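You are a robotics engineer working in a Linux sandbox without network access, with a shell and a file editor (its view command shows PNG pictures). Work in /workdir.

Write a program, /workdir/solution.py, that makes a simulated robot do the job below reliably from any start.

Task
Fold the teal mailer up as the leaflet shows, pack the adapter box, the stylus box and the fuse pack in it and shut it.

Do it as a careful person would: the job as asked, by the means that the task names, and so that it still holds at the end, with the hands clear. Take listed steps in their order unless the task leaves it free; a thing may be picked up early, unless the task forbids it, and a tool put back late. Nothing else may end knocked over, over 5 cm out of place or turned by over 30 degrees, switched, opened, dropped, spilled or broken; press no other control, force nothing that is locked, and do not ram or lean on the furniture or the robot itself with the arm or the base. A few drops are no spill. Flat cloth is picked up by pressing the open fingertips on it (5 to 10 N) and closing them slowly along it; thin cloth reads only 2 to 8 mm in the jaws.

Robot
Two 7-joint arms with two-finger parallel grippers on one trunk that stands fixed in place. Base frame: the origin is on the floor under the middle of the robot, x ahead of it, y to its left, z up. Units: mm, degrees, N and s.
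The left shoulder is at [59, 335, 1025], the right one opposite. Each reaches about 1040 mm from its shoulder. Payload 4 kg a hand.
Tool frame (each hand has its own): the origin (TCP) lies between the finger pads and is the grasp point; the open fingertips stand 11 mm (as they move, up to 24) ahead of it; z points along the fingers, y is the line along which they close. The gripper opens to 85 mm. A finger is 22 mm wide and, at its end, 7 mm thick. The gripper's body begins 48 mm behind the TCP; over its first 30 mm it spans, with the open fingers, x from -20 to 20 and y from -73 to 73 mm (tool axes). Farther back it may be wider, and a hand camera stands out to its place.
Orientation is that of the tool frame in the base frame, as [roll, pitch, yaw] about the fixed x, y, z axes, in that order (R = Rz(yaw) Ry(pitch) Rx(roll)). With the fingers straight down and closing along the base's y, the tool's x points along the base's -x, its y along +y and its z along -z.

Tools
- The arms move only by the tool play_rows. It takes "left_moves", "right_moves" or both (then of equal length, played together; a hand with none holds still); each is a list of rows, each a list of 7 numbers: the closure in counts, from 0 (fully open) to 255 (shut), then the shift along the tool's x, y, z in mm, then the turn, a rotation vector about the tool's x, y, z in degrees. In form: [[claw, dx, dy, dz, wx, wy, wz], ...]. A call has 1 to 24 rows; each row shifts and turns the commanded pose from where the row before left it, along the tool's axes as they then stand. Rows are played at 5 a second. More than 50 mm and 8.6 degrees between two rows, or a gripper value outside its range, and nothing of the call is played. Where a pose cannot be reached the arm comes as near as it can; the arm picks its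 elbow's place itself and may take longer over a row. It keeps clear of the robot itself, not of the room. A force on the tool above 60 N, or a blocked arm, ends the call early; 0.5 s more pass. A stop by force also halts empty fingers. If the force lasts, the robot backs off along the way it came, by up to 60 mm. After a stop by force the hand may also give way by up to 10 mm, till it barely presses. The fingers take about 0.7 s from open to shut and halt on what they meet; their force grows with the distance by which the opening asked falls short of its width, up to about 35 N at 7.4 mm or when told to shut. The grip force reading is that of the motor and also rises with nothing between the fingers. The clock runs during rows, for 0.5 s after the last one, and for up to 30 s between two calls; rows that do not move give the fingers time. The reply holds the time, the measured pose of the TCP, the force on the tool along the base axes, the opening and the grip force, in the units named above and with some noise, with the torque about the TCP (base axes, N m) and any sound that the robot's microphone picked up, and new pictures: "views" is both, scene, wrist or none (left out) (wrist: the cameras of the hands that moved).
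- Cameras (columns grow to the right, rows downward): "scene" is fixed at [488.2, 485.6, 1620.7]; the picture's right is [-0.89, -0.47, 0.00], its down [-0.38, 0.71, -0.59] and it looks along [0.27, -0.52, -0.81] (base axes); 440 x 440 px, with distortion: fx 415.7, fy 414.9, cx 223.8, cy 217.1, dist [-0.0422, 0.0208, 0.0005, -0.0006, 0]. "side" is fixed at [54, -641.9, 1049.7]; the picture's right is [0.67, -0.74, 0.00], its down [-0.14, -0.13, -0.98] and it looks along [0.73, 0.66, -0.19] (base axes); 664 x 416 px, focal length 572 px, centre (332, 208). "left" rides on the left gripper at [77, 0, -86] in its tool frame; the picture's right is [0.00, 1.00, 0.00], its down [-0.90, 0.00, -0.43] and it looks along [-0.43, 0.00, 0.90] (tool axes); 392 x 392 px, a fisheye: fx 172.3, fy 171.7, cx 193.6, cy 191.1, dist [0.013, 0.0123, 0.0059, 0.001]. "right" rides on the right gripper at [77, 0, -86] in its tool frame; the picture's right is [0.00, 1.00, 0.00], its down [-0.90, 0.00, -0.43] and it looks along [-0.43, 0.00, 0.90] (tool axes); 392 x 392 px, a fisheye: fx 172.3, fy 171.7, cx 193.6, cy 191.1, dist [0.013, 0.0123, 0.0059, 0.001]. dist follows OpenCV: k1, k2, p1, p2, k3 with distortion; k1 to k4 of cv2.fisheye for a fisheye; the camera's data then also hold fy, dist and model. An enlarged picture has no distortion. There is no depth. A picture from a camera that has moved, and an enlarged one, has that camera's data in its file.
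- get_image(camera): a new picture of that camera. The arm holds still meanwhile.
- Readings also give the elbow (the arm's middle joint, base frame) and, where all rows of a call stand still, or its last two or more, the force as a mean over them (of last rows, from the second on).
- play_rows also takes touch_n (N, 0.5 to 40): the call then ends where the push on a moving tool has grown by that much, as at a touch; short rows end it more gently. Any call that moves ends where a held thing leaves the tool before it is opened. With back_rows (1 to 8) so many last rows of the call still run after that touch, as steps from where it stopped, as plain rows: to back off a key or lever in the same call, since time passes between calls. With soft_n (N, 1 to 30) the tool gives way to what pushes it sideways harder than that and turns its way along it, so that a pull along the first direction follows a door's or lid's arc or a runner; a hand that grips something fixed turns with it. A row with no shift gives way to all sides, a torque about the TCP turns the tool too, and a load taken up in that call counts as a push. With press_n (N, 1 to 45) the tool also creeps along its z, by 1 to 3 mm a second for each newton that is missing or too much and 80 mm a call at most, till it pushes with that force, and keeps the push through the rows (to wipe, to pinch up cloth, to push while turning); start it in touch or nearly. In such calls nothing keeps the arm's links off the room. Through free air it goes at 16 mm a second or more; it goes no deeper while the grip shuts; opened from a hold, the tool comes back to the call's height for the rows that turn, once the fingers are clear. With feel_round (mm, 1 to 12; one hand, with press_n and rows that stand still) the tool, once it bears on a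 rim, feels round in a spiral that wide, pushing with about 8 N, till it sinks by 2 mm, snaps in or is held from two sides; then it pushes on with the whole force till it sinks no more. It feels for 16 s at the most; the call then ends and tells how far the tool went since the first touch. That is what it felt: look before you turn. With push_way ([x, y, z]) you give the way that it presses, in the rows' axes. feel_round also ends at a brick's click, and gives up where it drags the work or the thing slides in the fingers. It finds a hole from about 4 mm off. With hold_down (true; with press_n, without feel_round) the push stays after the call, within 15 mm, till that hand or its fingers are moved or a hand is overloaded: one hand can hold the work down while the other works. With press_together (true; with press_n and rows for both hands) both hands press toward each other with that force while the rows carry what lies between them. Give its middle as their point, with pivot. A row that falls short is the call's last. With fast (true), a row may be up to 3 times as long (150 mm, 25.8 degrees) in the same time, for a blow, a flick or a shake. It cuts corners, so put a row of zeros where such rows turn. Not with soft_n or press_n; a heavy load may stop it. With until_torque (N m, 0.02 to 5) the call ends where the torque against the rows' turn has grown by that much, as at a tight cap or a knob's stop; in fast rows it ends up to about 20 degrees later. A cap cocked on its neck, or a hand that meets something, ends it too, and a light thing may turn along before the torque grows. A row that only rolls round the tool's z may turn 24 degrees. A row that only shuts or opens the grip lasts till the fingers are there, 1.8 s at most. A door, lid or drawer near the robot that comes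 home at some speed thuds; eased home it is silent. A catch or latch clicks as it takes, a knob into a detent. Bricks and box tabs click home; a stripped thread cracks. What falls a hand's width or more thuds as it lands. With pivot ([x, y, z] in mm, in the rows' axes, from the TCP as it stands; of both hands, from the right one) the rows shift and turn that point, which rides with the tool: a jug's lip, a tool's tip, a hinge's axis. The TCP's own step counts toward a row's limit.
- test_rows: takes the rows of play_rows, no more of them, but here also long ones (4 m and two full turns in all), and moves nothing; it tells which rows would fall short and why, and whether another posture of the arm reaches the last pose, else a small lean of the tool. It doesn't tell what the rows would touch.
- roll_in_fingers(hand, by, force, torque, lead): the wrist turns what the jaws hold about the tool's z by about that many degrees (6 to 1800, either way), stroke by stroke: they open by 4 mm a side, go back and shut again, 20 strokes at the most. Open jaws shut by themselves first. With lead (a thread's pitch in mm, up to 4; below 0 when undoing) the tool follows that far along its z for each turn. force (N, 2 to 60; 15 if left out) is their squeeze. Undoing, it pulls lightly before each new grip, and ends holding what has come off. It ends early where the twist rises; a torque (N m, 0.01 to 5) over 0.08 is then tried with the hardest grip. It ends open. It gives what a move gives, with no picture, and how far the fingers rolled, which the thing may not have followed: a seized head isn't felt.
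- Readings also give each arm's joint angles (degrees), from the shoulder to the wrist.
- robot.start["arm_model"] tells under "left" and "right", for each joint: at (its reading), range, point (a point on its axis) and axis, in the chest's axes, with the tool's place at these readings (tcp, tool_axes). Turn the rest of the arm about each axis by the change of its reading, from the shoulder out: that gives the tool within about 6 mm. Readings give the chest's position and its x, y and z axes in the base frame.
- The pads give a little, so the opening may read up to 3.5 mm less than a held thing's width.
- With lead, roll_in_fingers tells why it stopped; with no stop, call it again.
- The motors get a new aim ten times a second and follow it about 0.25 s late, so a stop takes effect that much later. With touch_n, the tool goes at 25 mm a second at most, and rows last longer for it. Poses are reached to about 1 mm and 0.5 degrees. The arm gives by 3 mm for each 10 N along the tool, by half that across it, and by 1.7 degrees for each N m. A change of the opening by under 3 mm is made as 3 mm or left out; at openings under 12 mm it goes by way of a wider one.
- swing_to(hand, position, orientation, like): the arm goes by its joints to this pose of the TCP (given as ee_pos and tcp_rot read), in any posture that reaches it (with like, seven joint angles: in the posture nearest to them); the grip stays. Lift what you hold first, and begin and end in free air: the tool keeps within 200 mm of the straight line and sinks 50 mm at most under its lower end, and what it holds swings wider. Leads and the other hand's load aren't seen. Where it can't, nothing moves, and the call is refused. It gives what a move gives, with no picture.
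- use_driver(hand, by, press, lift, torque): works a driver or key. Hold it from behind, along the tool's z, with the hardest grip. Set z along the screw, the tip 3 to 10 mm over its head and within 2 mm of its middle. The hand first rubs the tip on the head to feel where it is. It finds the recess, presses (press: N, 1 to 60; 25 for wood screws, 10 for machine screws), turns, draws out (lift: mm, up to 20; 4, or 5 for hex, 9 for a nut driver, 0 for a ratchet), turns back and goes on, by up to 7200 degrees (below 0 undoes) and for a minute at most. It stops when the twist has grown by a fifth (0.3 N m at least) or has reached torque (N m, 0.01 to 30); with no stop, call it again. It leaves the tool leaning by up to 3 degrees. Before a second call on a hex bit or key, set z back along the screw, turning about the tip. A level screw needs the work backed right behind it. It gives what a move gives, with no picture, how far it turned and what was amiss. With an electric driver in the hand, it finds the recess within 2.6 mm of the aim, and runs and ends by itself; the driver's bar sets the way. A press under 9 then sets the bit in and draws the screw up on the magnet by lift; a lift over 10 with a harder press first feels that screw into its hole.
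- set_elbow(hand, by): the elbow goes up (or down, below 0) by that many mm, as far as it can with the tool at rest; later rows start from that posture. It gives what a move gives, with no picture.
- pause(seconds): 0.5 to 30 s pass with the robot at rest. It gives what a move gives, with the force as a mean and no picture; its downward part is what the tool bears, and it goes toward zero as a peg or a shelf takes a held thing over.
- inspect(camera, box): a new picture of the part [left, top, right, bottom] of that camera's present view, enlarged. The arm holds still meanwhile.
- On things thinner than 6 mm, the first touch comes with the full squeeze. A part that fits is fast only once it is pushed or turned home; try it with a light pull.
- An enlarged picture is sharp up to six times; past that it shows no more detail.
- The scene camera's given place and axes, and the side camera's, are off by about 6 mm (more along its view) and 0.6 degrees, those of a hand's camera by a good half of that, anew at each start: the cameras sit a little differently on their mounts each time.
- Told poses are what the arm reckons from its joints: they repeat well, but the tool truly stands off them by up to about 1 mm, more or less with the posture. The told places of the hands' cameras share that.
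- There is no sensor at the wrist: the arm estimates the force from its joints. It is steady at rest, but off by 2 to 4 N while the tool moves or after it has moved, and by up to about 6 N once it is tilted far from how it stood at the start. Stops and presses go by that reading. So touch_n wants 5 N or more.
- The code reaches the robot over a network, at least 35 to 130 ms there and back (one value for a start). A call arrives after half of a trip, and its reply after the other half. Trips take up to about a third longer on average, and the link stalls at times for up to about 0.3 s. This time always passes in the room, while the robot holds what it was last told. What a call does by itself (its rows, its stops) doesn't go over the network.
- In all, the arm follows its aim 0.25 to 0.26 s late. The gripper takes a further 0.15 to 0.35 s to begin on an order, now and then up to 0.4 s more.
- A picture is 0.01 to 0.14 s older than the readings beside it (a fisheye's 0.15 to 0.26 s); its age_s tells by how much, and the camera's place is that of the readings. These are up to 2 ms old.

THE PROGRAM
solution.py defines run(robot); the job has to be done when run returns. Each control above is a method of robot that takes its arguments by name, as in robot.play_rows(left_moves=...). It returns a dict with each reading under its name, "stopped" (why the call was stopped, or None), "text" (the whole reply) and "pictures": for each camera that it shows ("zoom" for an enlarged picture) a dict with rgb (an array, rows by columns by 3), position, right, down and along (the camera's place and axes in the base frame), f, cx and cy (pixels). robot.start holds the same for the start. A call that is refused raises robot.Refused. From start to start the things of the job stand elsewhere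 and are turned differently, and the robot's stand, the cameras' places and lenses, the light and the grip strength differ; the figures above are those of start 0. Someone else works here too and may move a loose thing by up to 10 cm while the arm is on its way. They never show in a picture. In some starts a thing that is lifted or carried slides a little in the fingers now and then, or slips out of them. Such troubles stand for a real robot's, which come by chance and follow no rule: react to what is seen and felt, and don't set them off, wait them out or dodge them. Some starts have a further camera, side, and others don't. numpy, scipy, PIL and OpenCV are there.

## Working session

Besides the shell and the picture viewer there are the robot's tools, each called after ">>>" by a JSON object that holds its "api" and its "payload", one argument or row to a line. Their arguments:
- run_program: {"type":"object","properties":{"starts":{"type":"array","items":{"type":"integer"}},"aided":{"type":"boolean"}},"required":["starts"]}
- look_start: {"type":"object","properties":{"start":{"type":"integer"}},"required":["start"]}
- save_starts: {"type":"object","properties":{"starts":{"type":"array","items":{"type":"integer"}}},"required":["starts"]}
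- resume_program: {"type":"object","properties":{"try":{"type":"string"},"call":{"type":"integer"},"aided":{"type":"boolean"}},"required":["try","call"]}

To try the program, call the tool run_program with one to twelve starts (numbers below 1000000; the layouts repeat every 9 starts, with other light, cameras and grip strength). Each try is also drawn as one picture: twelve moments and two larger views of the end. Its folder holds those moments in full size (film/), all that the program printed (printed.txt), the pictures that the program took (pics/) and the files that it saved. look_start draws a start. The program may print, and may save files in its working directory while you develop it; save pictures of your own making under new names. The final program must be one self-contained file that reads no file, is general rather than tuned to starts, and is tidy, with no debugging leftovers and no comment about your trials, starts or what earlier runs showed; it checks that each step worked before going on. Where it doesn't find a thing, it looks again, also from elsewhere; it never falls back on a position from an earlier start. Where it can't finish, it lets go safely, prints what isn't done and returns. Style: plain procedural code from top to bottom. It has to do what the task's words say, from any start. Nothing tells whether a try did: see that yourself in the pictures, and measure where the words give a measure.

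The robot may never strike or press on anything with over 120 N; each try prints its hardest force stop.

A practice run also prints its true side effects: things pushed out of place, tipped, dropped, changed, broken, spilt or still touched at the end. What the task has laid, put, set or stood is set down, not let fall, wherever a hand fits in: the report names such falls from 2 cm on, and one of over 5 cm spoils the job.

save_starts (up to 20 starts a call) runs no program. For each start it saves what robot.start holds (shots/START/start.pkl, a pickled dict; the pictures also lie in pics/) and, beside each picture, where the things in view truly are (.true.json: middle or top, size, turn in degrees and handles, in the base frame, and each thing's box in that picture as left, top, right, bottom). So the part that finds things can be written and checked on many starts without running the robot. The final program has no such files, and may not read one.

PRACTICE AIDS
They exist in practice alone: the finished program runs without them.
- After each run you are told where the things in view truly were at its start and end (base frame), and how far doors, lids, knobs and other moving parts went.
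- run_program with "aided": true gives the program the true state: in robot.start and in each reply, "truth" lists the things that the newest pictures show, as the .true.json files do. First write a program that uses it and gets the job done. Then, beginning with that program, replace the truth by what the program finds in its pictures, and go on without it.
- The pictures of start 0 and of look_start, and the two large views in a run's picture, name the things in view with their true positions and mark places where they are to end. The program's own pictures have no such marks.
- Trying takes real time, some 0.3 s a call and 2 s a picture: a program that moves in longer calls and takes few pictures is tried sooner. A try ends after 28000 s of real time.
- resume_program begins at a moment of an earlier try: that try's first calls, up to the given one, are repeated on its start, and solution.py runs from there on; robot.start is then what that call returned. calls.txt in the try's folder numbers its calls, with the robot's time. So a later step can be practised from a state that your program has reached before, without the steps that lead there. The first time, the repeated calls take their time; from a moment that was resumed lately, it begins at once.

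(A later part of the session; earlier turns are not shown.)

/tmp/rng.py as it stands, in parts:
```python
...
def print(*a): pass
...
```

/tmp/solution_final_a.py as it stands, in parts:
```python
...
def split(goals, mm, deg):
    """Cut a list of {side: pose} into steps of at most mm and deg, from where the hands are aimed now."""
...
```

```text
truly, at the start (base frame, mm): teal mailer middle [615.0, 56.0, 741.0], turned -99.0 degrees; adapter box middle [742.0, 316.0, 748.0], turned -94.0 degrees; teal mailer inside top [619.0, 55.0, 743.0], turned -99.0 degrees; stylus box middle [842.0, 252.0, 748.0], turned -107.0 degrees; fuse pack middle [822.0, -365.0, 748.0], turned -115.0 degrees; teal mailer right front ear middle [516.0, -42.0, 741.0], turned to -0.0 degrees (shut 90.0, open 0.0); teal mailer left front ear middle [553.0, 180.0, 741.0], turned to -0.0 degrees (shut 90.0, open 0.0); teal mailer right inner wall middle [583.0, -136.0, 741.0], turned to -0.0 degrees (shut 90.0, open 0.0); teal mailer right wall top middle [589.0, -102.0, 741.0], turned to -0.0 degrees (shut 90.0, open 0.0); teal mailer right outer wall middle [595.0, -68.0, 741.0], turned to -0.0 degrees (shut 90.0, open 0.0); teal mailer left wall top middle [641.0, 213.0, 741.0], turned to -0.0 degrees (shut 90.0, open 0.0); teal mailer left outer wall middle [636.0, 179.0, 741.0], turned to -0.0 degrees (shut 90.0, open 0.0); teal mailer left inner wall middle [647.0, 247.0, 741.0], turned to -0.0 degrees (shut 90.0, open 0.0); teal mailer front wall middle [533.0, 69.0, 741.0], turned to -0.0 degrees (shut 90.0, open 0.0); teal mailer right back ear middle [677.0, -69.0, 741.0], turned to 0.0 degrees (shut 90.0, open 0.0); teal mailer left back ear middle [714.0, 153.0, 741.0],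 turned to 0.0 degrees (shut 90.0, open 0.0)
truly, at the end (base frame, mm): teal mailer middle [615.0, 48.0, 741.0], turned -89.0 degrees; adapter box middle [618.0, 102.0, 751.0], turned 2.0 degrees; teal mailer inside top [619.0, 48.0, 743.0], turned -89.0 degrees; stylus box middle [620.0, -5.0, 751.0], turned 3.0 degrees; fuse pack middle [619.0, 48.0, 751.0], turned -179.0 degrees; teal mailer left wall top middle [613.0, 139.0, 805.0], turned to 89.6 degrees (shut 90.0, open 0.0); teal mailer right wall top middle [616.0, -42.0, 804.0], turned to 92.0 degrees (shut 90.0, open 0.0); teal mailer left lid wing middle [614.0, 131.0, 780.0], turned to 89.0 degrees (shut 90.0, open 0.0); teal mailer left outer wall middle [613.0, 142.0, 773.0], turned to 89.6 degrees (shut 90.0, open 0.0); teal mailer right lid wing middle [618.0, -34.0, 780.0], turned to 89.0 degrees (shut 90.0, open 0.0); teal mailer left inner wall middle [613.0, 135.0, 774.0], turned to 89.8 degrees (shut 90.0, open 0.0); teal mailer right outer wall middle [617.0, -45.0, 773.0], turned to 89.6 degrees (shut 90.0, open 0.0); teal mailer left front ear middle [584.0, 138.0, 772.0], turned to 89.4 degrees (shut 90.0, open 0.0); teal mailer left back ear middle [641.0, 139.0, 771.0], turned to 89.5 degrees (shut 90.0, open 0.0); teal mailer right inner wall middle [616.0, -38.0, 774.0], turned to 87.4 degrees (shut 90.0, open 0.0); teal mailer right front ear middle [587.0, -42.0, 772.0], turned to 89.4 degrees (shut 90.0, open 0.0)
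truly, parts that move: teal mailer right front ear turns from 90 (shut) to 0 (open) degrees: -0 at the start, -25.6 to 172 on the way, 89.4 at the end; teal mailer left front ear turns from 90 (shut) to 0 (open) degrees: -0 at the start, -25.6 to 171.5 on the way, 89.4 at the end; teal mailer right inner wall turns from 90 (shut) to 0 (open) degrees: -0 at the start, -0 to 132.6 on the way, 87.4 at the end; teal mailer right wall top turns from 90 (shut) to 0 (open) degrees: -0 at the start, -0 to 93.9 on the way, 92 at the end; teal mailer right outer wall turns from 90 (shut) to 0 (open) degrees: -0 at the start, -0.2 to 90.5 on the way, 89.6 at the end; teal mailer left wall top turns from 90 (shut) to 0 (open) degrees: -0 at the start, -0 to 91 on the way, 89.6 at the end; teal mailer left outer wall turns from 90 (shut) to 0 (open) degrees: -0 at the start, -0.2 to 90.5 on the way, 89.6 at the end; teal mailer left inner wall turns from 90 (shut) to 0 (open) degrees: -0 at the start, -0 to 136.3 on the way, 89.8 at the end
The mailer is folded, packed and shut.

start 109: the program ran to its end; ended at 1009 s after 410 calls; force stops 0; side effects: none; picture: runs/071_start109/film.png
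truly, at the start (base frame, mm): teal mailer middle [596.0, 66.0, 741.0], turned -79.0 degrees; adapter box middle [706.0, 310.0, 748.0], turned -87.0 degrees; teal mailer inside top [600.0, 67.0, 743.0], turned -79.0 degrees; stylus box middle [863.0, 270.0, 748.0], turned -74.0 degrees; fuse pack middle [708.0, -250.0, 748.0], turned -112.0 degrees; teal mailer right front ear middle [539.0, -60.0, 741.0], turned to -0.0 degrees (shut 90.0, open 0.0); teal mailer front wall middle [515.0, 50.0, 741.0], turned to 0.0 degrees (shut 90.0, open 0.0); teal mailer left inner wall middle [558.0, 256.0, 741.0], turned to -0.0 degrees (shut 90.0, open 0.0); teal mailer right outer wall middle [621.0, -57.0, 741.0], turned to -0.0 degrees (shut 90.0, open 0.0); teal mailer right wall top middle [628.0, -91.0, 741.0], turned to -0.0 degrees (shut 90.0, open 0.0); teal mailer right inner wall middle [635.0, -124.0, 741.0], turned to -0.0 degrees (shut 90.0, open 0.0); teal mailer left wall top middle [565.0, 223.0, 741.0], turned to -0.0 degrees (shut 90.0, open 0.0); teal mailer left outer wall middle [572.0, 189.0, 741.0], turned to -0.0 degrees (shut 90.0, open 0.0); teal mailer left front ear middle [494.0, 160.0, 741.0], turned to -0.0 degrees (shut 90.0, open 0.0); teal mailer left back ear middle [654.0, 192.0, 741.0], turned to 0.0 degrees (shut 90.0, open 0.0); teal mailer right back ear middle [699.0, -28.0, 741.0], turned to 0.0 degrees (shut 90.0, open 0.0)
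truly, at the end (base frame, mm): teal mailer middle [601.0, 76.0, 741.0], turned -82.0 degrees; adapter box middle [596.0, 128.0, 751.0], turned 9.0 degrees; teal mailer inside top [605.0, 76.0, 743.0], turned -82.0 degrees; stylus box middle [613.0, 23.0, 751.0], turned 10.0 degrees; fuse pack middle [607.0, 76.0, 751.0], turned -172.0 degrees; teal mailer left wall top middle [588.0, 165.0, 805.0], turned to 86.0 degrees (shut 90.0, open 0.0); teal mailer right wall top middle [614.0, -14.0, 804.0], turned to 91.0 degrees (shut 90.0, open 0.0); teal mailer left lid wing middle [590.0, 157.0, 780.0], turned to 89.0 degrees (shut 90.0, open 0.0); teal mailer left outer wall middle [588.0, 168.0, 773.0], turned to 89.6 degrees (shut 90.0, open 0.0); teal mailer left inner wall middle [589.0, 161.0, 774.0], turned to 93.3 degrees (shut 90.0, open 0.0); teal mailer right lid wing middle [614.0, -6.0, 780.0], turned to 89.0 degrees (shut 90.0, open 0.0); teal mailer left back ear middle [616.0, 169.0, 771.0], turned to 89.5 degrees (shut 90.0, open 0.0); teal mailer right outer wall middle [615.0, -17.0, 773.0], turned to 89.6 degrees (shut 90.0, open 0.0); teal mailer right front ear middle [585.0, -18.0, 772.0], turned to 89.4 degrees (shut 90.0, open 0.0); teal mailer left front ear middle [559.0, 161.0, 772.0], turned to 89.4 degrees (shut 90.0, open 0.0); teal mailer right inner wall middle [613.0, -10.0, 774.0], turned to 88.4 degrees (shut 90.0, open 0.0)
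truly, parts that move: teal mailer right front ear turns from 90 (shut) to 0 (open) degrees: -0 at the start, -27.8 to 165.4 on the way, 89.4 at the end; teal mailer front wall turns from 90 (shut) to 0 (open) degrees: 0 at the start, 0 to 148.5 on the way, 89.3 at the end; teal mailer left inner wall turns from 90 (shut) to 0 (open) degrees: -0 at the start, -0 to 136.7 on the way, 93.3 at the end; teal mailer right outer wall turns from 90 (shut) to 0 (open) degrees: -0 at the start, -0.2 to 90.5 on the way, 89.6 at the end; teal mailer right wall top turns from 90 (shut) to 0 (open) degrees: -0 at the start, -0.1 to 92.5 on the way, 91 at the end; teal mailer right inner wall turns from 90 (shut) to 0 (open) degrees: -0 at the start, -0 to 133.4 on the way, 88.4 at the end; teal mailer left wall top turns from 90 (shut) to 0 (open) degrees: -0 at the start, -0 to 88.4 on the way, 86 at the end; teal mailer left outer wall turns from 90 (shut) to 0 (open) degrees: -0 at the start, -0.2 to 90.5 on the way, 89.6 at the end
The mailer is folded, packed and shut.

start 110: the program ran to its end; ended at 1069 s after 422 calls; force stops 0; side effects: none; picture: runs/071_start110/film.png
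truly, at the start (base frame, mm): teal mailer middle [615.0, -17.0, 741.0], turned -82.0 degrees; adapter box middle [689.0, 248.0, 748.0], turned -95.0 degrees; teal mailer inside top [619.0, -16.0, 743.0], turned -82.0 degrees; stylus box middle [759.0, 260.0, 748.0], turned -81.0 degrees; fuse pack middle [781.0, -316.0, 748.0], turned -134.0 degrees; teal mailer left inner wall middle [589.0, 175.0, 741.0], turned to -0.0 degrees (shut 90.0, open 0.0); teal mailer left wall top middle [593.0, 142.0, 741.0], turned to -0.0 degrees (shut 90.0, open 0.0); teal mailer left front ear middle [519.0, 84.0, 741.0], turned to -0.0 degrees (shut 90.0, open 0.0); teal mailer left outer wall middle [598.0, 107.0, 741.0], turned to -0.0 degrees (shut 90.0, open 0.0); teal mailer left back ear middle [681.0, 106.0, 741.0], turned to 0.0 degrees (shut 90.0, open 0.0); teal mailer right front ear middle [550.0, -139.0, 741.0], turned to -0.0 degrees (shut 90.0, open 0.0); teal mailer front wall middle [533.0, -28.0, 741.0], turned to 0.0 degrees (shut 90.0, open 0.0); teal mailer left lid wing middle [764.0, 110.0, 741.0], turned to 0.0 degrees (shut 90.0, open 0.0); teal mailer right outer wall middle [632.0, -141.0, 741.0], turned to -0.0 degrees (shut 90.0, open 0.0); teal mailer right wall top middle [637.0, -175.0, 741.0], turned to -0.0 degrees (shut 90.0, open 0.0); teal mailer back wall middle [697.0, -5.0, 741.0], turned to -0.0 degrees (shut 90.0, open 0.0)
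truly, at the end (base frame, mm): teal mailer middle [601.0, -10.0, 741.0], turned -93.0 degrees; adapter box middle [613.0, 44.0, 751.0], turned -4.0 degrees; teal mailer inside top [605.0, -10.0, 743.0], turned -93.0 degrees; stylus box middle [609.0, -63.0, 751.0], turned -1.0 degrees; fuse pack middle [609.0, -10.0, 751.0], turned 177.0 degrees; teal mailer right wall top middle [597.0, -100.0, 804.0], turned to 91.0 degrees (shut 90.0, open 0.0); teal mailer left wall top middle [605.0, 80.0, 805.0], turned to 87.6 degrees (shut 90.0, open 0.0); teal mailer right lid wing middle [599.0, -92.0, 779.0], turned to 89.0 degrees (shut 90.0, open 0.0); teal mailer right outer wall middle [597.0, -103.0, 773.0], turned to 89.6 degrees (shut 90.0, open 0.0); teal mailer left lid wing middle [607.0, 72.0, 779.0], turned to 89.1 degrees (shut 90.0, open 0.0); teal mailer right inner wall middle [598.0, -96.0, 774.0], turned to 88.4 degrees (shut 90.0, open 0.0); teal mailer left outer wall middle [606.0, 84.0, 773.0], turned to 89.6 degrees (shut 90.0, open 0.0); teal mailer right front ear middle [568.0, -98.0, 772.0], turned to 89.4 degrees (shut 90.0, open 0.0); teal mailer right back ear middle [626.0, -101.0, 771.0], turned to 89.5 degrees (shut 90.0, open 0.0); teal mailer left inner wall middle [605.0, 77.0, 774.0], turned to 91.8 degrees (shut 90.0, open 0.0); teal mailer left front ear middle [576.0, 82.0, 772.0], turned to 89.4 degrees (shut 90.0, open 0.0)
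truly, parts that move: teal mailer left inner wall turns from 90 (shut) to 0 (open) degrees: -0 at the start, -0 to 131.8 on the way, 91.8 at the end; teal mailer left wall top turns from 90 (shut) to 0 (open) degrees: -0 at the start, -0 to 88.4 on the way, 87.6 at the end; teal mailer left front ear turns from 90 (shut) to 0 (open) degrees: -0 at the start, -27.8 to 168.7 on the way, 89.4 at the end; teal mailer left outer wall turns from 90 (shut) to 0 (open) degrees: -0 at the start, -0.2 to 90.5 on the way, 89.6 at the end; teal mailer left back ear turns from 90 (shut) to 0 (open) degrees: 0 at the start, -30.9 to 153.4 on the way, 89.5 at the end; teal mailer right front ear turns from 90 (shut) to 0 (open) degrees: -0 at the start, -27.8 to 166.5 on the way, 89.4 at the end; teal mailer front wall turns from 90 (shut) to 0 (open) degrees: 0 at the start, 0 to 148.6 on the way, 89.3 at the end; teal mailer left lid wing turns from 90 (shut) to 0 (open) degrees: 0 at the start, -22.1 to 153.5 on the way, 89.1 at the end
The mailer is folded, packed and shut.

start 111: the program ran to its end; ended at 827 s after 312 calls; force stops 0; side effects: none; picture: runs/071_start111/film.png
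truly, at the start (base frame, mm): teal mailer middle [598.0, -29.0, 741.0], turned -90.0 degrees; adapter box middle [707.0, 247.0, 748.0], turned -89.0 degrees; teal mailer inside top [602.0, -29.0, 743.0], turned -90.0 degrees; stylus box middle [813.0, 240.0, 748.0], turned -95.0 degrees; fuse pack middle [864.0, -249.0, 748.0], turned -78.0 degrees; teal mailer right front ear middle [517.0, -142.0, 741.0], turned to -0.0 degrees (shut 90.0, open 0.0); teal mailer left inner wall middle [597.0, 165.0, 741.0], turned to -0.0 degrees (shut 90.0, open 0.0); teal mailer right wall top middle [599.0, -188.0, 741.0], turned to -0.0 degrees (shut 90.0, open 0.0); teal mailer right outer wall middle [599.0, -154.0, 741.0], turned to -0.0 degrees (shut 90.0, open 0.0); teal mailer right inner wall middle [599.0, -222.0, 741.0], turned to -0.0 degrees (shut 90.0, open 0.0); teal mailer left wall top middle [597.0, 131.0, 741.0], turned to -0.0 degrees (shut 90.0, open 0.0); teal mailer left front ear middle [516.0, 84.0, 741.0], turned to -0.0 degrees (shut 90.0, open 0.0); teal mailer left outer wall middle [597.0, 96.0, 741.0], turned to -0.0 degrees (shut 90.0, open 0.0); teal mailer front wall middle [515.0, -29.0, 741.0], turned to 0.0 degrees (shut 90.0, open 0.0); teal mailer right back ear middle [680.0, -141.0, 741.0], turned to 0.0 degrees (shut 90.0, open 0.0); teal mailer left back ear middle [679.0, 84.0, 741.0], turned to 0.0 degrees (shut 90.0, open 0.0)
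truly, at the end (base frame, mm): teal mailer middle [593.0, -26.0, 741.0], turned -91.0 degrees; adapter box middle [652.0, 185.0, 748.0], turned -99.0 degrees; teal mailer inside top [597.0, -26.0, 743.0], turned -91.0 degrees; stylus box middle [813.0, 240.0, 748.0], turned -95.0 degrees; fuse pack middle [864.0, -249.0, 748.0], turned -78.0 degrees; teal mailer right lid wing middle [644.0, -132.0, 854.0], turned to 0.2 degrees (shut 90.0, open 0.0); teal mailer left lid wing middle [650.0, 78.0, 854.0], turned to -4.0 degrees (shut 90.0, open 0.0); teal mailer tuck flap middle [649.0, -27.0, 932.0], turned to 0.1 degrees (shut 90.0, open 0.0); teal mailer right wall top middle [591.0, -116.0, 804.0], turned to 92.0 degrees (shut 90.0, open 0.0); teal mailer left wall top middle [595.0, 64.0, 805.0], turned to 89.5 degrees (shut 90.0, open 0.0); teal mailer lid middle [646.0, -27.0, 854.0], turned to -1.1 degrees (shut 90.0, open 0.0); teal mailer right outer wall middle [591.0, -120.0, 773.0], turned to 89.6 degrees (shut 90.0, open 0.0); teal mailer left outer wall middle [595.0, 68.0, 773.0], turned to 89.6 degrees (shut 90.0, open 0.0); teal mailer right inner wall middle [591.0, -112.0, 774.0], turned to 87.3 degrees (shut 90.0, open 0.0); teal mailer right front ear middle [562.0, -116.0, 772.0], turned to 89.4 degrees (shut 90.0, open 0.0); teal mailer left inner wall middle [595.0, 60.0, 774.0], turned to 89.8 degrees (shut 90.0, open 0.0)
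truly, parts that move: teal mailer right front ear turns from 90 (shut) to 0 (open) degrees: -0 at the start, -27.8 to 164.9 on the way, 89.4 at the end; teal mailer left inner wall turns from 90 (shut) to 0 (open) degrees: -0 at the start, -0 to 135.3 on the way, 89.8 at the end; teal mailer right wall top turns from 90 (shut) to 0 (open) degrees: -0 at the start, -0 to 94 on the way, 92 at the end; teal mailer right outer wall turns from 90 (shut) to 0 (open) degrees: -0 at the start, -0.2 to 90.4 on the way, 89.6 at the end; teal mailer right inner wall turns from 90 (shut) to 0 (open) degrees: -0 at the start, -0 to 133.2 on the way, 87.3 at the end; teal mailer left wall top turns from 90 (shut) to 0 (open) degrees: -0 at the start, -0 to 89.9 on the way, 89.5 at the end; teal mailer left front ear turns from 90 (shut) to 0 (open) degrees: -0 at the start, -27.7 to 167.6 on the way, 89.4 at the end; teal mailer left outer wall turns from 90 (shut) to 0 (open) degrees: -0 at the start, -0.2 to 90.5 on the way, 89.6 at the end
Gave up at: pack the adapter box.  Not done: pack the adapter box, pack the stylus box, pack the fuse pack, shut the mailer.
```

View /workdir/runs/071_start104/film.png

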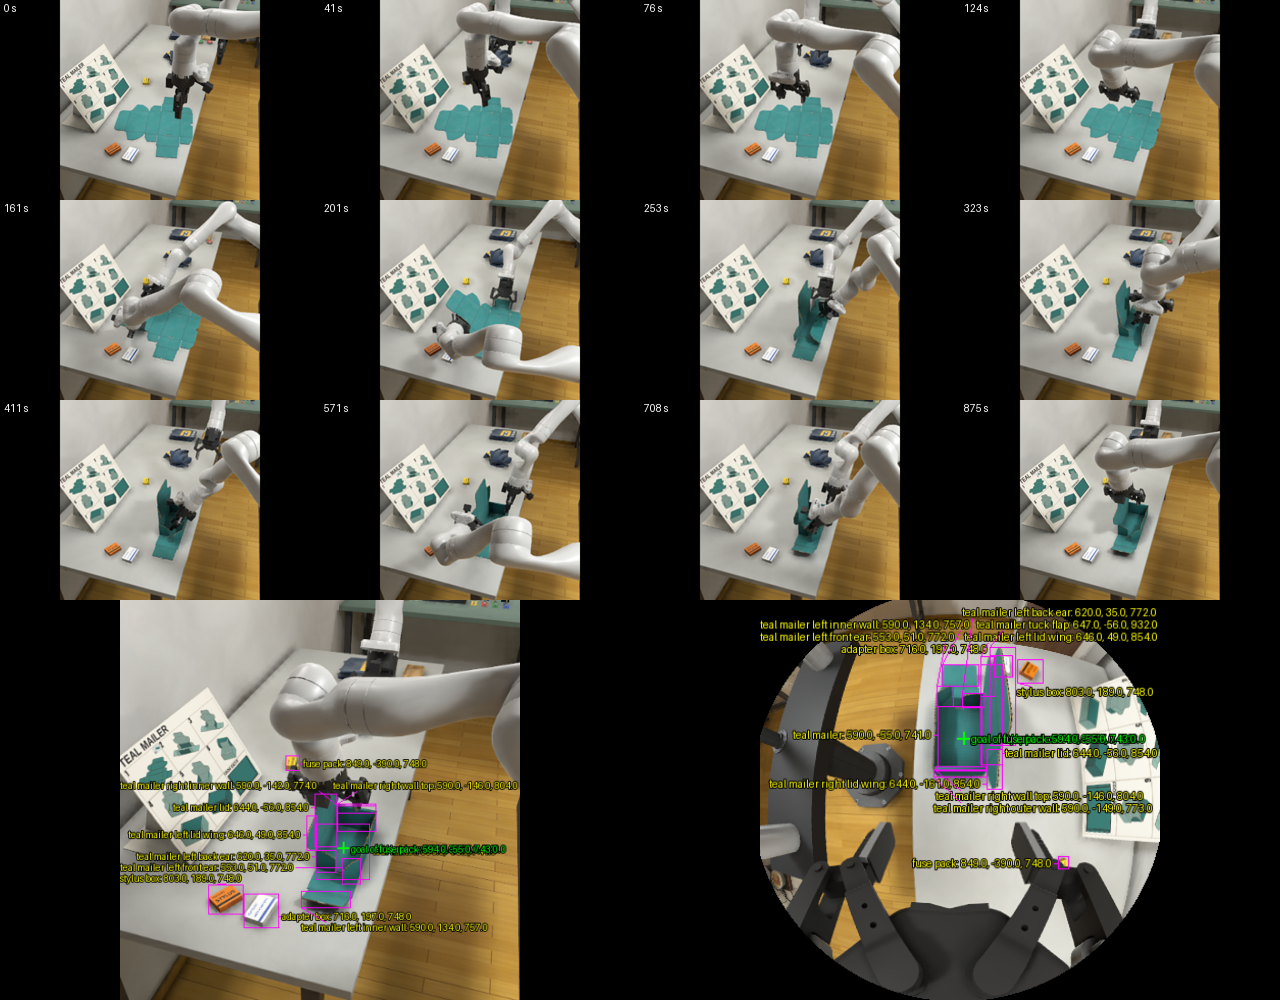

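```bash
cd /workdir; ls runs/071_start104 runs/071_start104/pics | head -150; wc -l runs/071_start104/calls.txt; cat f/dev.py; cat f/lg.py
```

```text
runs/071_start104:
calls.txt
film
film.png
pics
printed.txt
solution.py

runs/071_start104/pics:
000_left.json
000_left.png
000_right.json
000_right.png
000_scene.json
000_scene.png
000_side.json
000_side.png
001_left.json
001_left.png
002_right.json
002_right.png
007_zoom.json
007_zoom.png
008_zoom.json
008_zoom.png
013_zoom.json
013_zoom.png
014_zoom.json
014_zoom.png
018_zoom.json
018_zoom.png
019_zoom.json
019_zoom.png
020_left.json
020_left.png
021_right.json
021_right.png
022_left.json
022_left.png
023_right.json
023_right.png
024_zoom.json
024_zoom.png
025_zoom.json
025_zoom.png
027_zoom.json
027_zoom.png
028_zoom.json
028_zoom.png
029_zoom.json
029_zoom.png
035_zoom.json
035_zoom.png
036_zoom.json
036_zoom.png
056_zoom.json
056_zoom.png
057_zoom.json
057_zoom.png
058_left.json
058_left.png
059_right.json
059_right.png
060_zoom.json
060_zoom.png
061_zoom.json
061_zoom.png
062_zoom.json
062_zoom.png
063_zoom.json
063_zoom.png
064_zoom.json
064_zoom.png
066_zoom.json
066_zoom.png
067_zoom.json
067_zoom.png
070_zoom.json
070_zoom.png
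075_zoom.json
075_zoom.png
091_zoom.json
091_zoom.png
105_zoom.json
105_zoom.png
118_zoom.json
118_zoom.png
129_zoom.json
129_zoom.png
139_zoom.json
139_zoom.png
143_zoom.json
143_zoom.png
153_zoom.json
153_zoom.png
163_zoom.json
163_zoom.png
172_zoom.json
172_zoom.png
176_zoom.json
176_zoom.png
186_zoom.json
186_zoom.png
196_zoom.json
196_zoom.png
205_zoom.json
205_zoom.png
209_zoom.json
209_zoom.png
219_zoom.json
219_zoom.png
238_zoom.json
238_zoom.png
246_zoom.json
246_zoom.png
250_zoom.json
250_zoom.png
259_zoom.json
259_zoom.png
269_zoom.json
269_zoom.png
289_zoom.json
289_zoom.png
309_zoom.json
309_zoom.png
329_zoom.json
329_zoom.png
349_zoom.json
349_zoom.png
369_zoom.json
369_zoom.png
389_zoom.json
389_zoom.png
347 runs/071_start104/calls.txt


# ================================================================ development only
import pickle, zlib, base64, builtins, time, sys, copy
RESUME = None
STOP_AFTER = None
D = SimpleNamespace(n=0, truth={}, pics=[], checks={}, done=[], t0=time.time(), skip=[])
def log(*a): builtins.print(*a, file=open('log.txt', 'a'))
def print(*a):
    log('PRINT', *a); builtins.print(*a)
def I(x): return ','.join(str(int(round(float(k)))) for k in x)
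def note(r):
    for t in r.get('truth') or []: D.truth[t['name'].replace('teal mailer ', '')] = t
def short(n): return ''.join(w[0] for w in n.split()) if ' ' in n else n
def tangles(): return {n: t['now'] for n, t in D.truth.items() if 'now' in t}
_call = call
def call(control, **a):
    f = sys._getframe(1); names = []
    while f and len(names) < 2:
        if f.f_code.co_name not in ('play', 'move', 'swing', 'enter', '<lambda>', 'dwell', 'take_picture', '<listcomp>', 'repeat', 'fold'): names.append(f'{f.f_code.co_name}:{f.f_lineno}')
        f = f.f_back
    before = tangles(); D.n += 1
    try: r = _call(control, **a)
    except S.robot.Refused as e:
        log(f'#{D.n} REFUSED', control, names, e); raise
    note(r)
    t = f"#{D.n} {S.reading['clock']:.0f}s {control[:5]} {names[0]}"
    for s in SIDES:
        if HAND[s] + '_moves' in a or a.get('hand') == HAND[s]:
            p = measured(s)[0]; q = np.abs(S.reading[HAND[s] + '_joint angles']); room = min((np.array([175, 126, 175, 145, 175, 117, 175]) - q).min(), q[3])
            t += f" {HAND[s][0]} {I(to_mailer(p))} F {I(force(s) @ turn(UP, S.yaw))} w{gap_of(s):.0f}" + (f" TIGHT {I(S.reading[HAND[s] + '_joint angles'])}" if room < 6 else '')
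    if r['stopped']: t += ' STOP ' + r['stopped'][11:75]
    for k in r:
        if 'reach' in k or k == 'heard': t += f' <{k}={r[k]}>'
    if control == 'swing_to' and np.abs(np.array(a['like']) - S.reading[a['hand'] + '_joint angles']).max() > 15: t += f" WANTED {I(a['like'])} GOT {I(S.reading[a['hand'] + '_joint angles'])}"
    t += ' | ' + ' '.join(f'{short(n)}={v:.0f}' for n, v in tangles().items() if abs(v - before.get(n, 0)) > 2)
    log(t); return r
_take = take_picture
def take_picture(s, *a, **k):
    p = _take(s, *a, **k)
    f = sys._getframe(1); names = []
    while f:
        if f.f_code.co_name[0] != '<' and f.f_code.co_name != 'g': names.append(f.f_code.co_name)
        f = f.f_back
    q = {k: v for k, v in p.items() if k not in ('smooth', 'teal', 'hue', 'clear')}; q['rgb'] = cv2.imencode('.png', p['rgb'])[1]
    D.pics.append(dict(picture=q, call=D.n, stack=names[:8], truth=copy.deepcopy(D.truth), fresh=[t['name'] for t in S.reading.get('truth') or []], state=state(True), hinges=getattr(D, 'hinges', ()),
                       reading={k: v for k, v in S.reading.items() if k not in ('pictures', 'truth', 'text', 'arm_model')}))
    return p
def state(light=False): return copy.deepcopy({k: v for k, v in vars(S).items() if k not in ('robot', 'reading')})
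def true_pose():
    m = D.truth['teal mailer']; return np.array(m['centre'][:2]), wrap(m['yaw'] + 90, 180)
def true_item(name):
    t = D.truth[name]; return np.array(t['centre'], float) - [0, 0, 8], t['yaw']
def compare(tag):
    if 'teal mailer' not in D.truth: return
    c, y = true_pose(); T = tangles()
    log(f'   {tag} at {S.origin.round(1)} {S.yaw:.1f} err {(S.origin[:2] - c).round(1)} {S.yaw - y:.1f} tilt {D.truth["teal mailer"].get("tilt")} |', ' '.join(f'{short(n)}={v:.0f}' + (f'({S.angle[n]:.0f})' if abs(S.angle[n] - v) > 2 else '') for n, v in T.items() if abs(v) > 2 or abs(S.angle[n]) > 3))
_track = track
def track(pictures, expected):
    t = time.process_time(); q = _track(pictures, expected); log(f'   track {q:.2f} pic {len(D.pics) - 1} cpu {time.process_time() - t:.1f}'); return q
_see = see_mailer
def see_mailer(sides, expected):
    D.hinges = expected; r = _see(sides, expected); compare('look' if r else 'LOST'); D.hinges = (); return r
_cal = calibrate
def calibrate():
    r = _cal(); compare(f'calibrate {r}'); return r
_edge = find_table_edge
def find_table_edge(pictures):
    r = _edge(pictures); log('   edge', r, S.edge, S.edge_yaw); return r
_height = set_table_height
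def set_table_height(z):
    log(f'   table {S.origin[2]:.1f} -> {z:.1f}'); _height(z)
_fit_item = fit_item
def fit_item(picture, name, centre, reach, yaws):
    r = _fit_item(picture, name, centre, reach, yaws); t = ''
    if name in D.truth:
        c, y = true_item(name); t = f'err {(r[1] - c).round(1)} {wrap(r[2] - y, 180):.1f} tilt {D.truth[name].get("tilt")}'
    log(f'   item {name} pic {len(D.pics) - 1} at {I(to_mailer(r[1]))} {wrap(r[2] - S.yaw, 180):.0f} score {r[0]:.2f} col {colour_share(picture, name, r[1], r[2]):.2f}', t); return r
class Halt(BaseException): pass
def checkpointed(f, label):
    def g(*a, **k):
        name = label(*a); top = not getattr(D, 'depth', 0)
        if top and name in D.skip: D.skip.remove(name); D.done.append(name); return
        if top:
            log(f'=== {name} (call {D.n})'); D.checks[D.n] = (state(), list(D.done), D.truth.copy(), dict(S.reading, pictures=None, truth=None))
        D.depth = getattr(D, 'depth', 0) + 1
        try: f(*a, **k)
        finally: D.depth -= 1
        if top:
            D.done.append(name)
            if STOP_AFTER and STOP_AFTER in name: raise Halt
    return g
repeat = checkpointed(repeat, lambda *a: a[0]); survey = checkpointed(survey, lambda: 'survey')
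_begin = begin
def begin(robot):
    _begin(robot); note(robot.start); S.origin, S.yaw = np.array([600., 0, 740]), 0.
    if RESUME:
        start, D.n, (st, D.skip, truth, reading) = pickle.loads(zlib.decompress(base64.b64decode(RESUME)))
        S.robot = Again(robot, start); vars(S).update(st); S.reading = reading; D.truth = truth
class Again:
    def __init__(s, r, start): s.r = r; s.start = start
    def __getattr__(s, k): return getattr(s.r, k)
_run = run
def run(robot):
    try: _run(robot)
    except Halt: pass
    finally:
        open('dev.pkl', 'wb').write(pickle.dumps(dict(start=S.robot.start, pics=D.pics, checks=D.checks)))
        compare('end'); builtins.print('calls', D.n, 'clock', S.reading['clock'], 'real', round(time.time() - D.t0), 'last', D.done[-1:])
#!/usr/bin/env python3
# lg.py RUN : one line per step with the number of tries and anything odd
import sys,re,glob
for f in sorted(glob.glob(f'/workdir/runs/{sys.argv[1]}*/log.txt')):
    L=open(f).read().split('\n'); out=[]; name=None; steps=[]
    for l in L:
        if l.startswith('==='): name=re.sub(r' \(call.*','',l[4:]); steps.append([name,[]])
        elif steps: steps[-1][1].append(l)
    for name,ls in steps:
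        n=sum(1 for i,l in enumerate(ls) if re.search(r'swing (fold_\w+|roll_side|lift_side|lift_lid|flatten_wing|lower_lid|press_lid|put_in|relocate)\b',l))
        sq=sum(1 for l in ls if 'swing push_square' in l)//2
        odd=[l for l in ls if 'LOST' in l or 'PRINT' in l or 'REFUSED' in l or 'TIGHT' in l or 'reach' in l or ('STOP' in l and 'held thing' not in l)]
        re_look=sum(1 for l in ls if l.startswith('   track') and not float(l.split()[1])>0.7)
        if n+sq>1 or odd or re_look: out.append(f"{name.replace('the ','')} x{n+sq}"+(f' relook{re_look}' if re_look else '')+(f' odd{len(odd)}' if odd else ''))
    print(f.split('/')[-2],'; '.join(out))
```

```bash
cd /workdir && cut -c1-200 runs/071_start104/calls.txt | sed -n '1,3p;120,175p'; ls runs/071_start104/film; cat runs/071_start104/pics/163_zoom.json
```

```text
1 0.2 s get_image
2 0.3 s get_image
3 12.3 s swing_to
120 305.8 s play_rows
121 307.6 s play_rows
122 310.4 s swing_to
123 312.2 s play_rows
124 312.4 s inspect
125 323.4 s swing_to
126 325.7 s play_rows
127 330.3 s play_rows
128 333.1 s play_rows
129 334.6 s play_rows
130 344.0 s swing_to
131 345.7 s play_rows
132 345.8 s inspect
133 347.9 s play_rows
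134 348.7 s play_rows
135 350.5 s play_rows
136 359.0 s swing_to
137 360.2 s play_rows
138 369.6 s swing_to
139 371.2 s play_rows
140 371.3 s inspect
141 373.3 s play_rows
142 374.5 s play_rows
143 376.7 s play_rows
144 376.8 s inspect
145 380.9 s swing_to
146 383.7 s play_rows
147 389.2 s play_rows
148 390.6 s play_rows
149 394.2 s play_rows
150 396.0 s play_rows
151 398.5 s swing_to
152 400.1 s play_rows
153 400.3 s inspect
154 410.8 s swing_to
155 413.8 s play_rows
156 417.8 s play_rows
157 421.4 s play_rows
158 423.0 s play_rows
159 432.4 s swing_to
160 434.0 s play_rows
161 434.1 s inspect
162 436.5 s play_rows
163 437.4 s play_rows
164 439.2 s play_rows
165 447.5 s swing_to
166 448.9 s play_rows
167 457.3 s swing_to
168 459.3 s play_rows
169 459.4 s inspect
170 461.4 s play_rows
171 462.6 s play_rows
172 464.3 s play_rows
173 464.4 s inspect
174 471.4 s swing_to
175 473.6 s play_rows
00_0s.png
01_41s.png
02_76s.png
03_124s.png
04_161s.png
05_201s.png
06_253s.png
07_323s.png
08_411s.png
09_571s.png
10_708s.png
11_875s.png
{"position": [570.0, 117.1, 1140.7], "right": [-1.0, -0.0016, 0.0], "down": [-0.0017, 0.997, -0.0783], "along": [0.0, -0.0783, -0.997], "f": 232.5, "cx": 255.5, "cy": 314.1, "age_s": 0.218}
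```

```bash
cd /workdir && python3 - <<'E'
import cv2,numpy as np,glob
fs=sorted(glob.glob('runs/071_start104/pics/*_zoom.png'))
fs=[f for f in fs if 125<=int(f.split('/')[-1][:3])<=330]
ims=[]
for f in fs:
    im=cv2.resize(cv2.imread(f),(320,320)); cv2.putText(im,f.split('/')[-1][:3],(5,20),0,0.7,(0,0,255),2); ims.append(im)
while len(ims)%5: ims.append(np.zeros_like(ims[0]))
cv2.imwrite('v/m104.png',np.vstack([np.hstack(ims[i:i+5]) for i in range(0,len(ims),5)]))
E
```

```text
(no output)
```

View /workdir/v/m104.png

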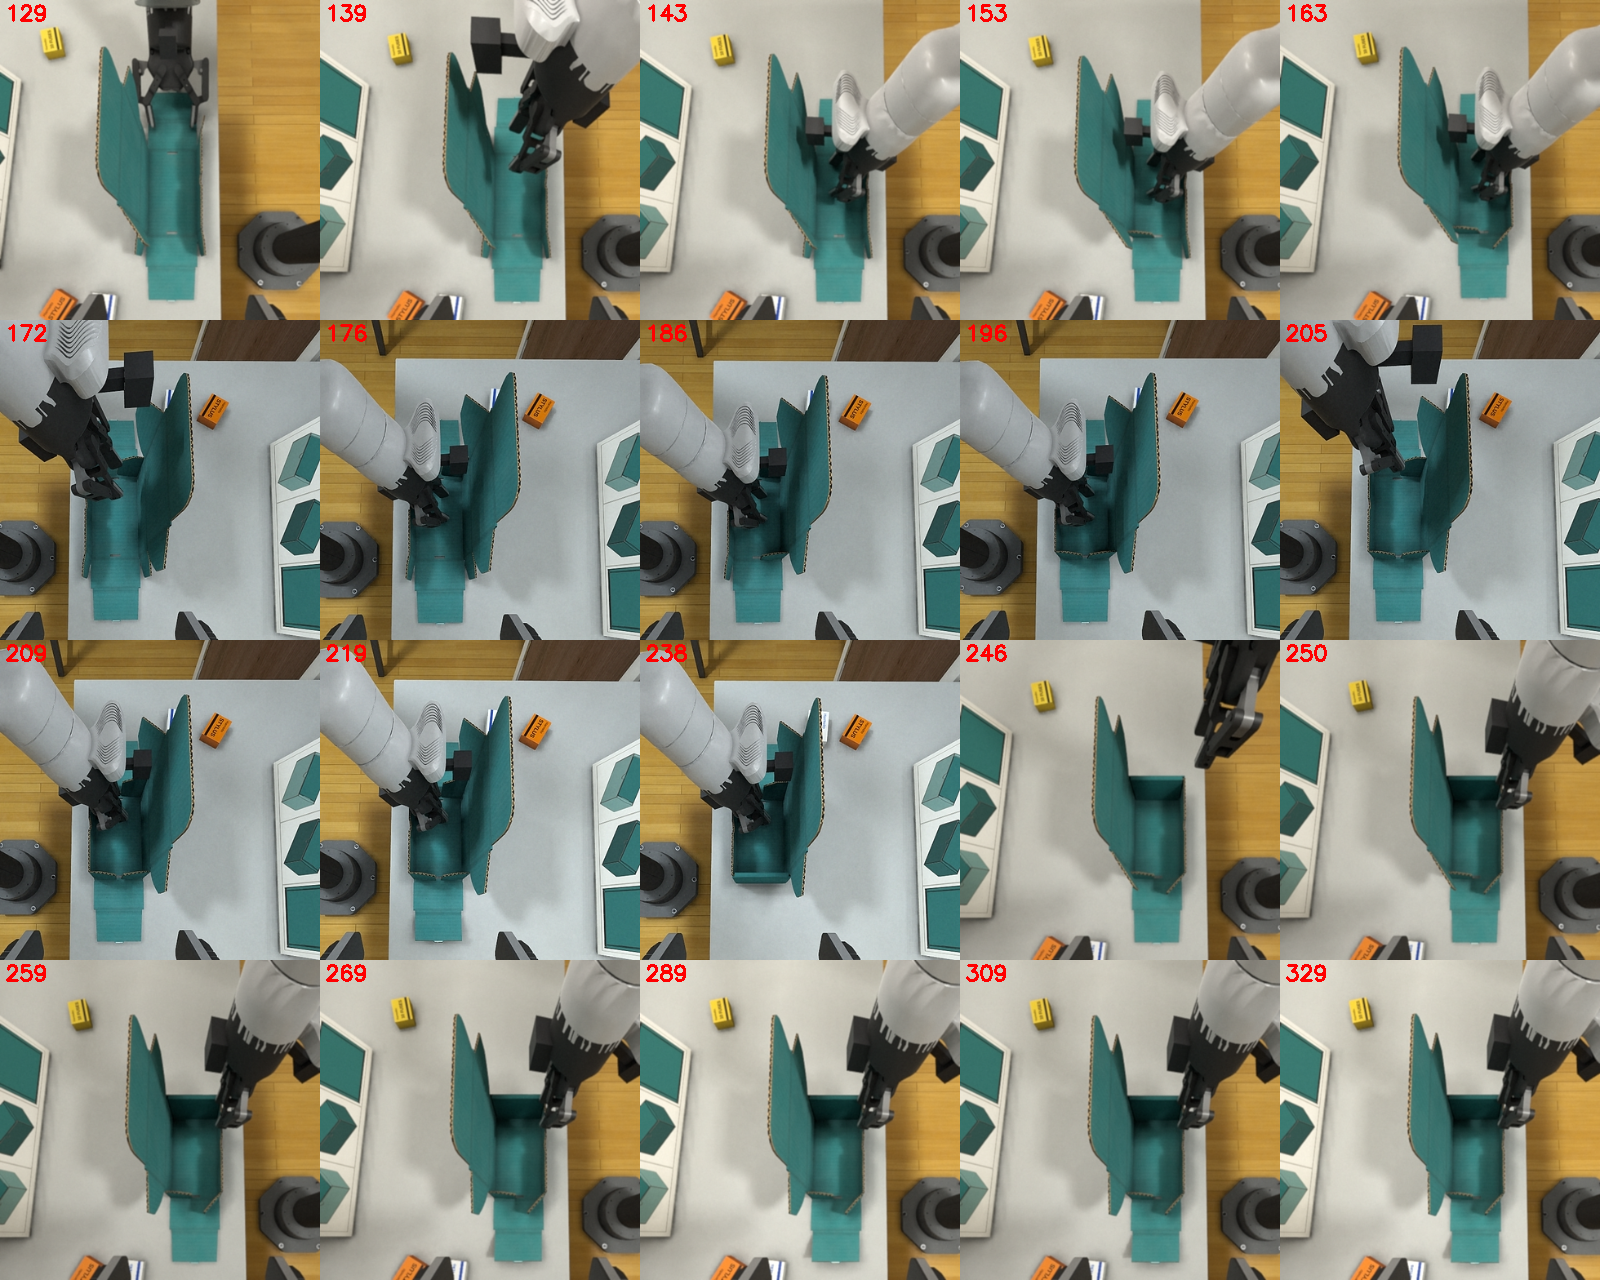

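```bash
cd /workdir && python3 - <<'E'
import cv2,numpy as np,glob
fs=sorted(glob.glob('runs/071_start111/pics/*.png'))
print([f.split('/')[-1] for f in fs][-40:])
fs=fs[-24:]
ims=[]
for f in fs:
    im=cv2.resize(cv2.imread(f),(260,260)); cv2.putText(im,f.split('/')[-1][:-4],(5,20),0,0.6,(0,0,255),2); ims.append(im)
while len(ims)%6: ims.append(np.zeros_like(ims[0]))
cv2.imwrite('v/m111.png',np.vstack([np.hstack(ims[i:i+6]) for i in range(0,len(ims),6)]))
E
tail -62 runs/071_start111/calls.txt | tr '\n' ';'
```

```text
['195_zoom.png', '204_zoom.png', '208_zoom.png', '218_zoom.png', '239_zoom.png', '247_zoom.png', '251_zoom.png', '259_zoom.png', '269_zoom.png', '288_zoom.png', '297_zoom.png', '306_zoom.png', '307_zoom.png', '308_zoom.png', '309_zoom.png', '312_zoom.png', '315_zoom.png', '316_zoom.png', '317_zoom.png', '318_zoom.png', '322_zoom.png', '325_zoom.png', '326_zoom.png', '327_zoom.png', '328_zoom.png', '331_zoom.png', '335_zoom.png', '336_zoom.png', '337_zoom.png', '338_zoom.png', '341_zoom.png', '344_zoom.png', '345_zoom.png', '346_zoom.png', '347_zoom.png', '350_zoom.png', '354_zoom.png', '355_zoom.png', '356_zoom.png', '357_zoom.png']
251 657.7 s play_rows;252 660.9 s swing_to;253 662.7 s play_rows;254 673.9 s swing_to;255 675.4 s play_rows;256 675.6 s inspect;257 677.1 s play_rows;258 678.8 s play_rows;259 680.6 s play_rows;260 682.6 s play_rows;261 684.5 s play_rows;262 694.0 s swing_to;263 695.2 s play_rows;264 695.3 s inspect;265 695.5 s inspect;266 696.1 s inspect;267 696.9 s inspect;268 707.9 s swing_to;269 709.3 s play_rows;270 709.4 s inspect;271 711.7 s play_rows;272 721.0 s swing_to;273 721.1 s inspect;274 721.3 s inspect;275 721.9 s inspect;276 722.5 s inspect;277 733.3 s swing_to;278 734.9 s play_rows;279 735.0 s inspect;280 738.0 s play_rows;281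 748.0 s swing_to;282 748.2 s inspect;283 748.3 s inspect;284 748.9 s inspect;285 749.6 s inspect;286 760.4 s swing_to;287 762.0 s play_rows;288 762.1 s inspect;289 764.1 s play_rows;290 773.5 s swing_to;291 773.6 s inspect;292 773.8 s inspect;293 774.2 s inspect;294 775.0 s inspect;295 785.8 s swing_to;296 787.3 s play_rows;297 787.5 s inspect;298 790.2 s play_rows;299 800.3 s swing_to;300 800.5 s inspect;301 800.6 s inspect;302 801.1 s inspect;303 801.6 s inspect;304 811.9 s swing_to;305 813.5 s play_rows;306 813.6 s inspect;307 815.7 s play_rows;308 825.0 s swing_to;309 825.2 s inspect;310 825.3 s inspect;311 825.9 s inspect;312 826.6 s inspect;
```

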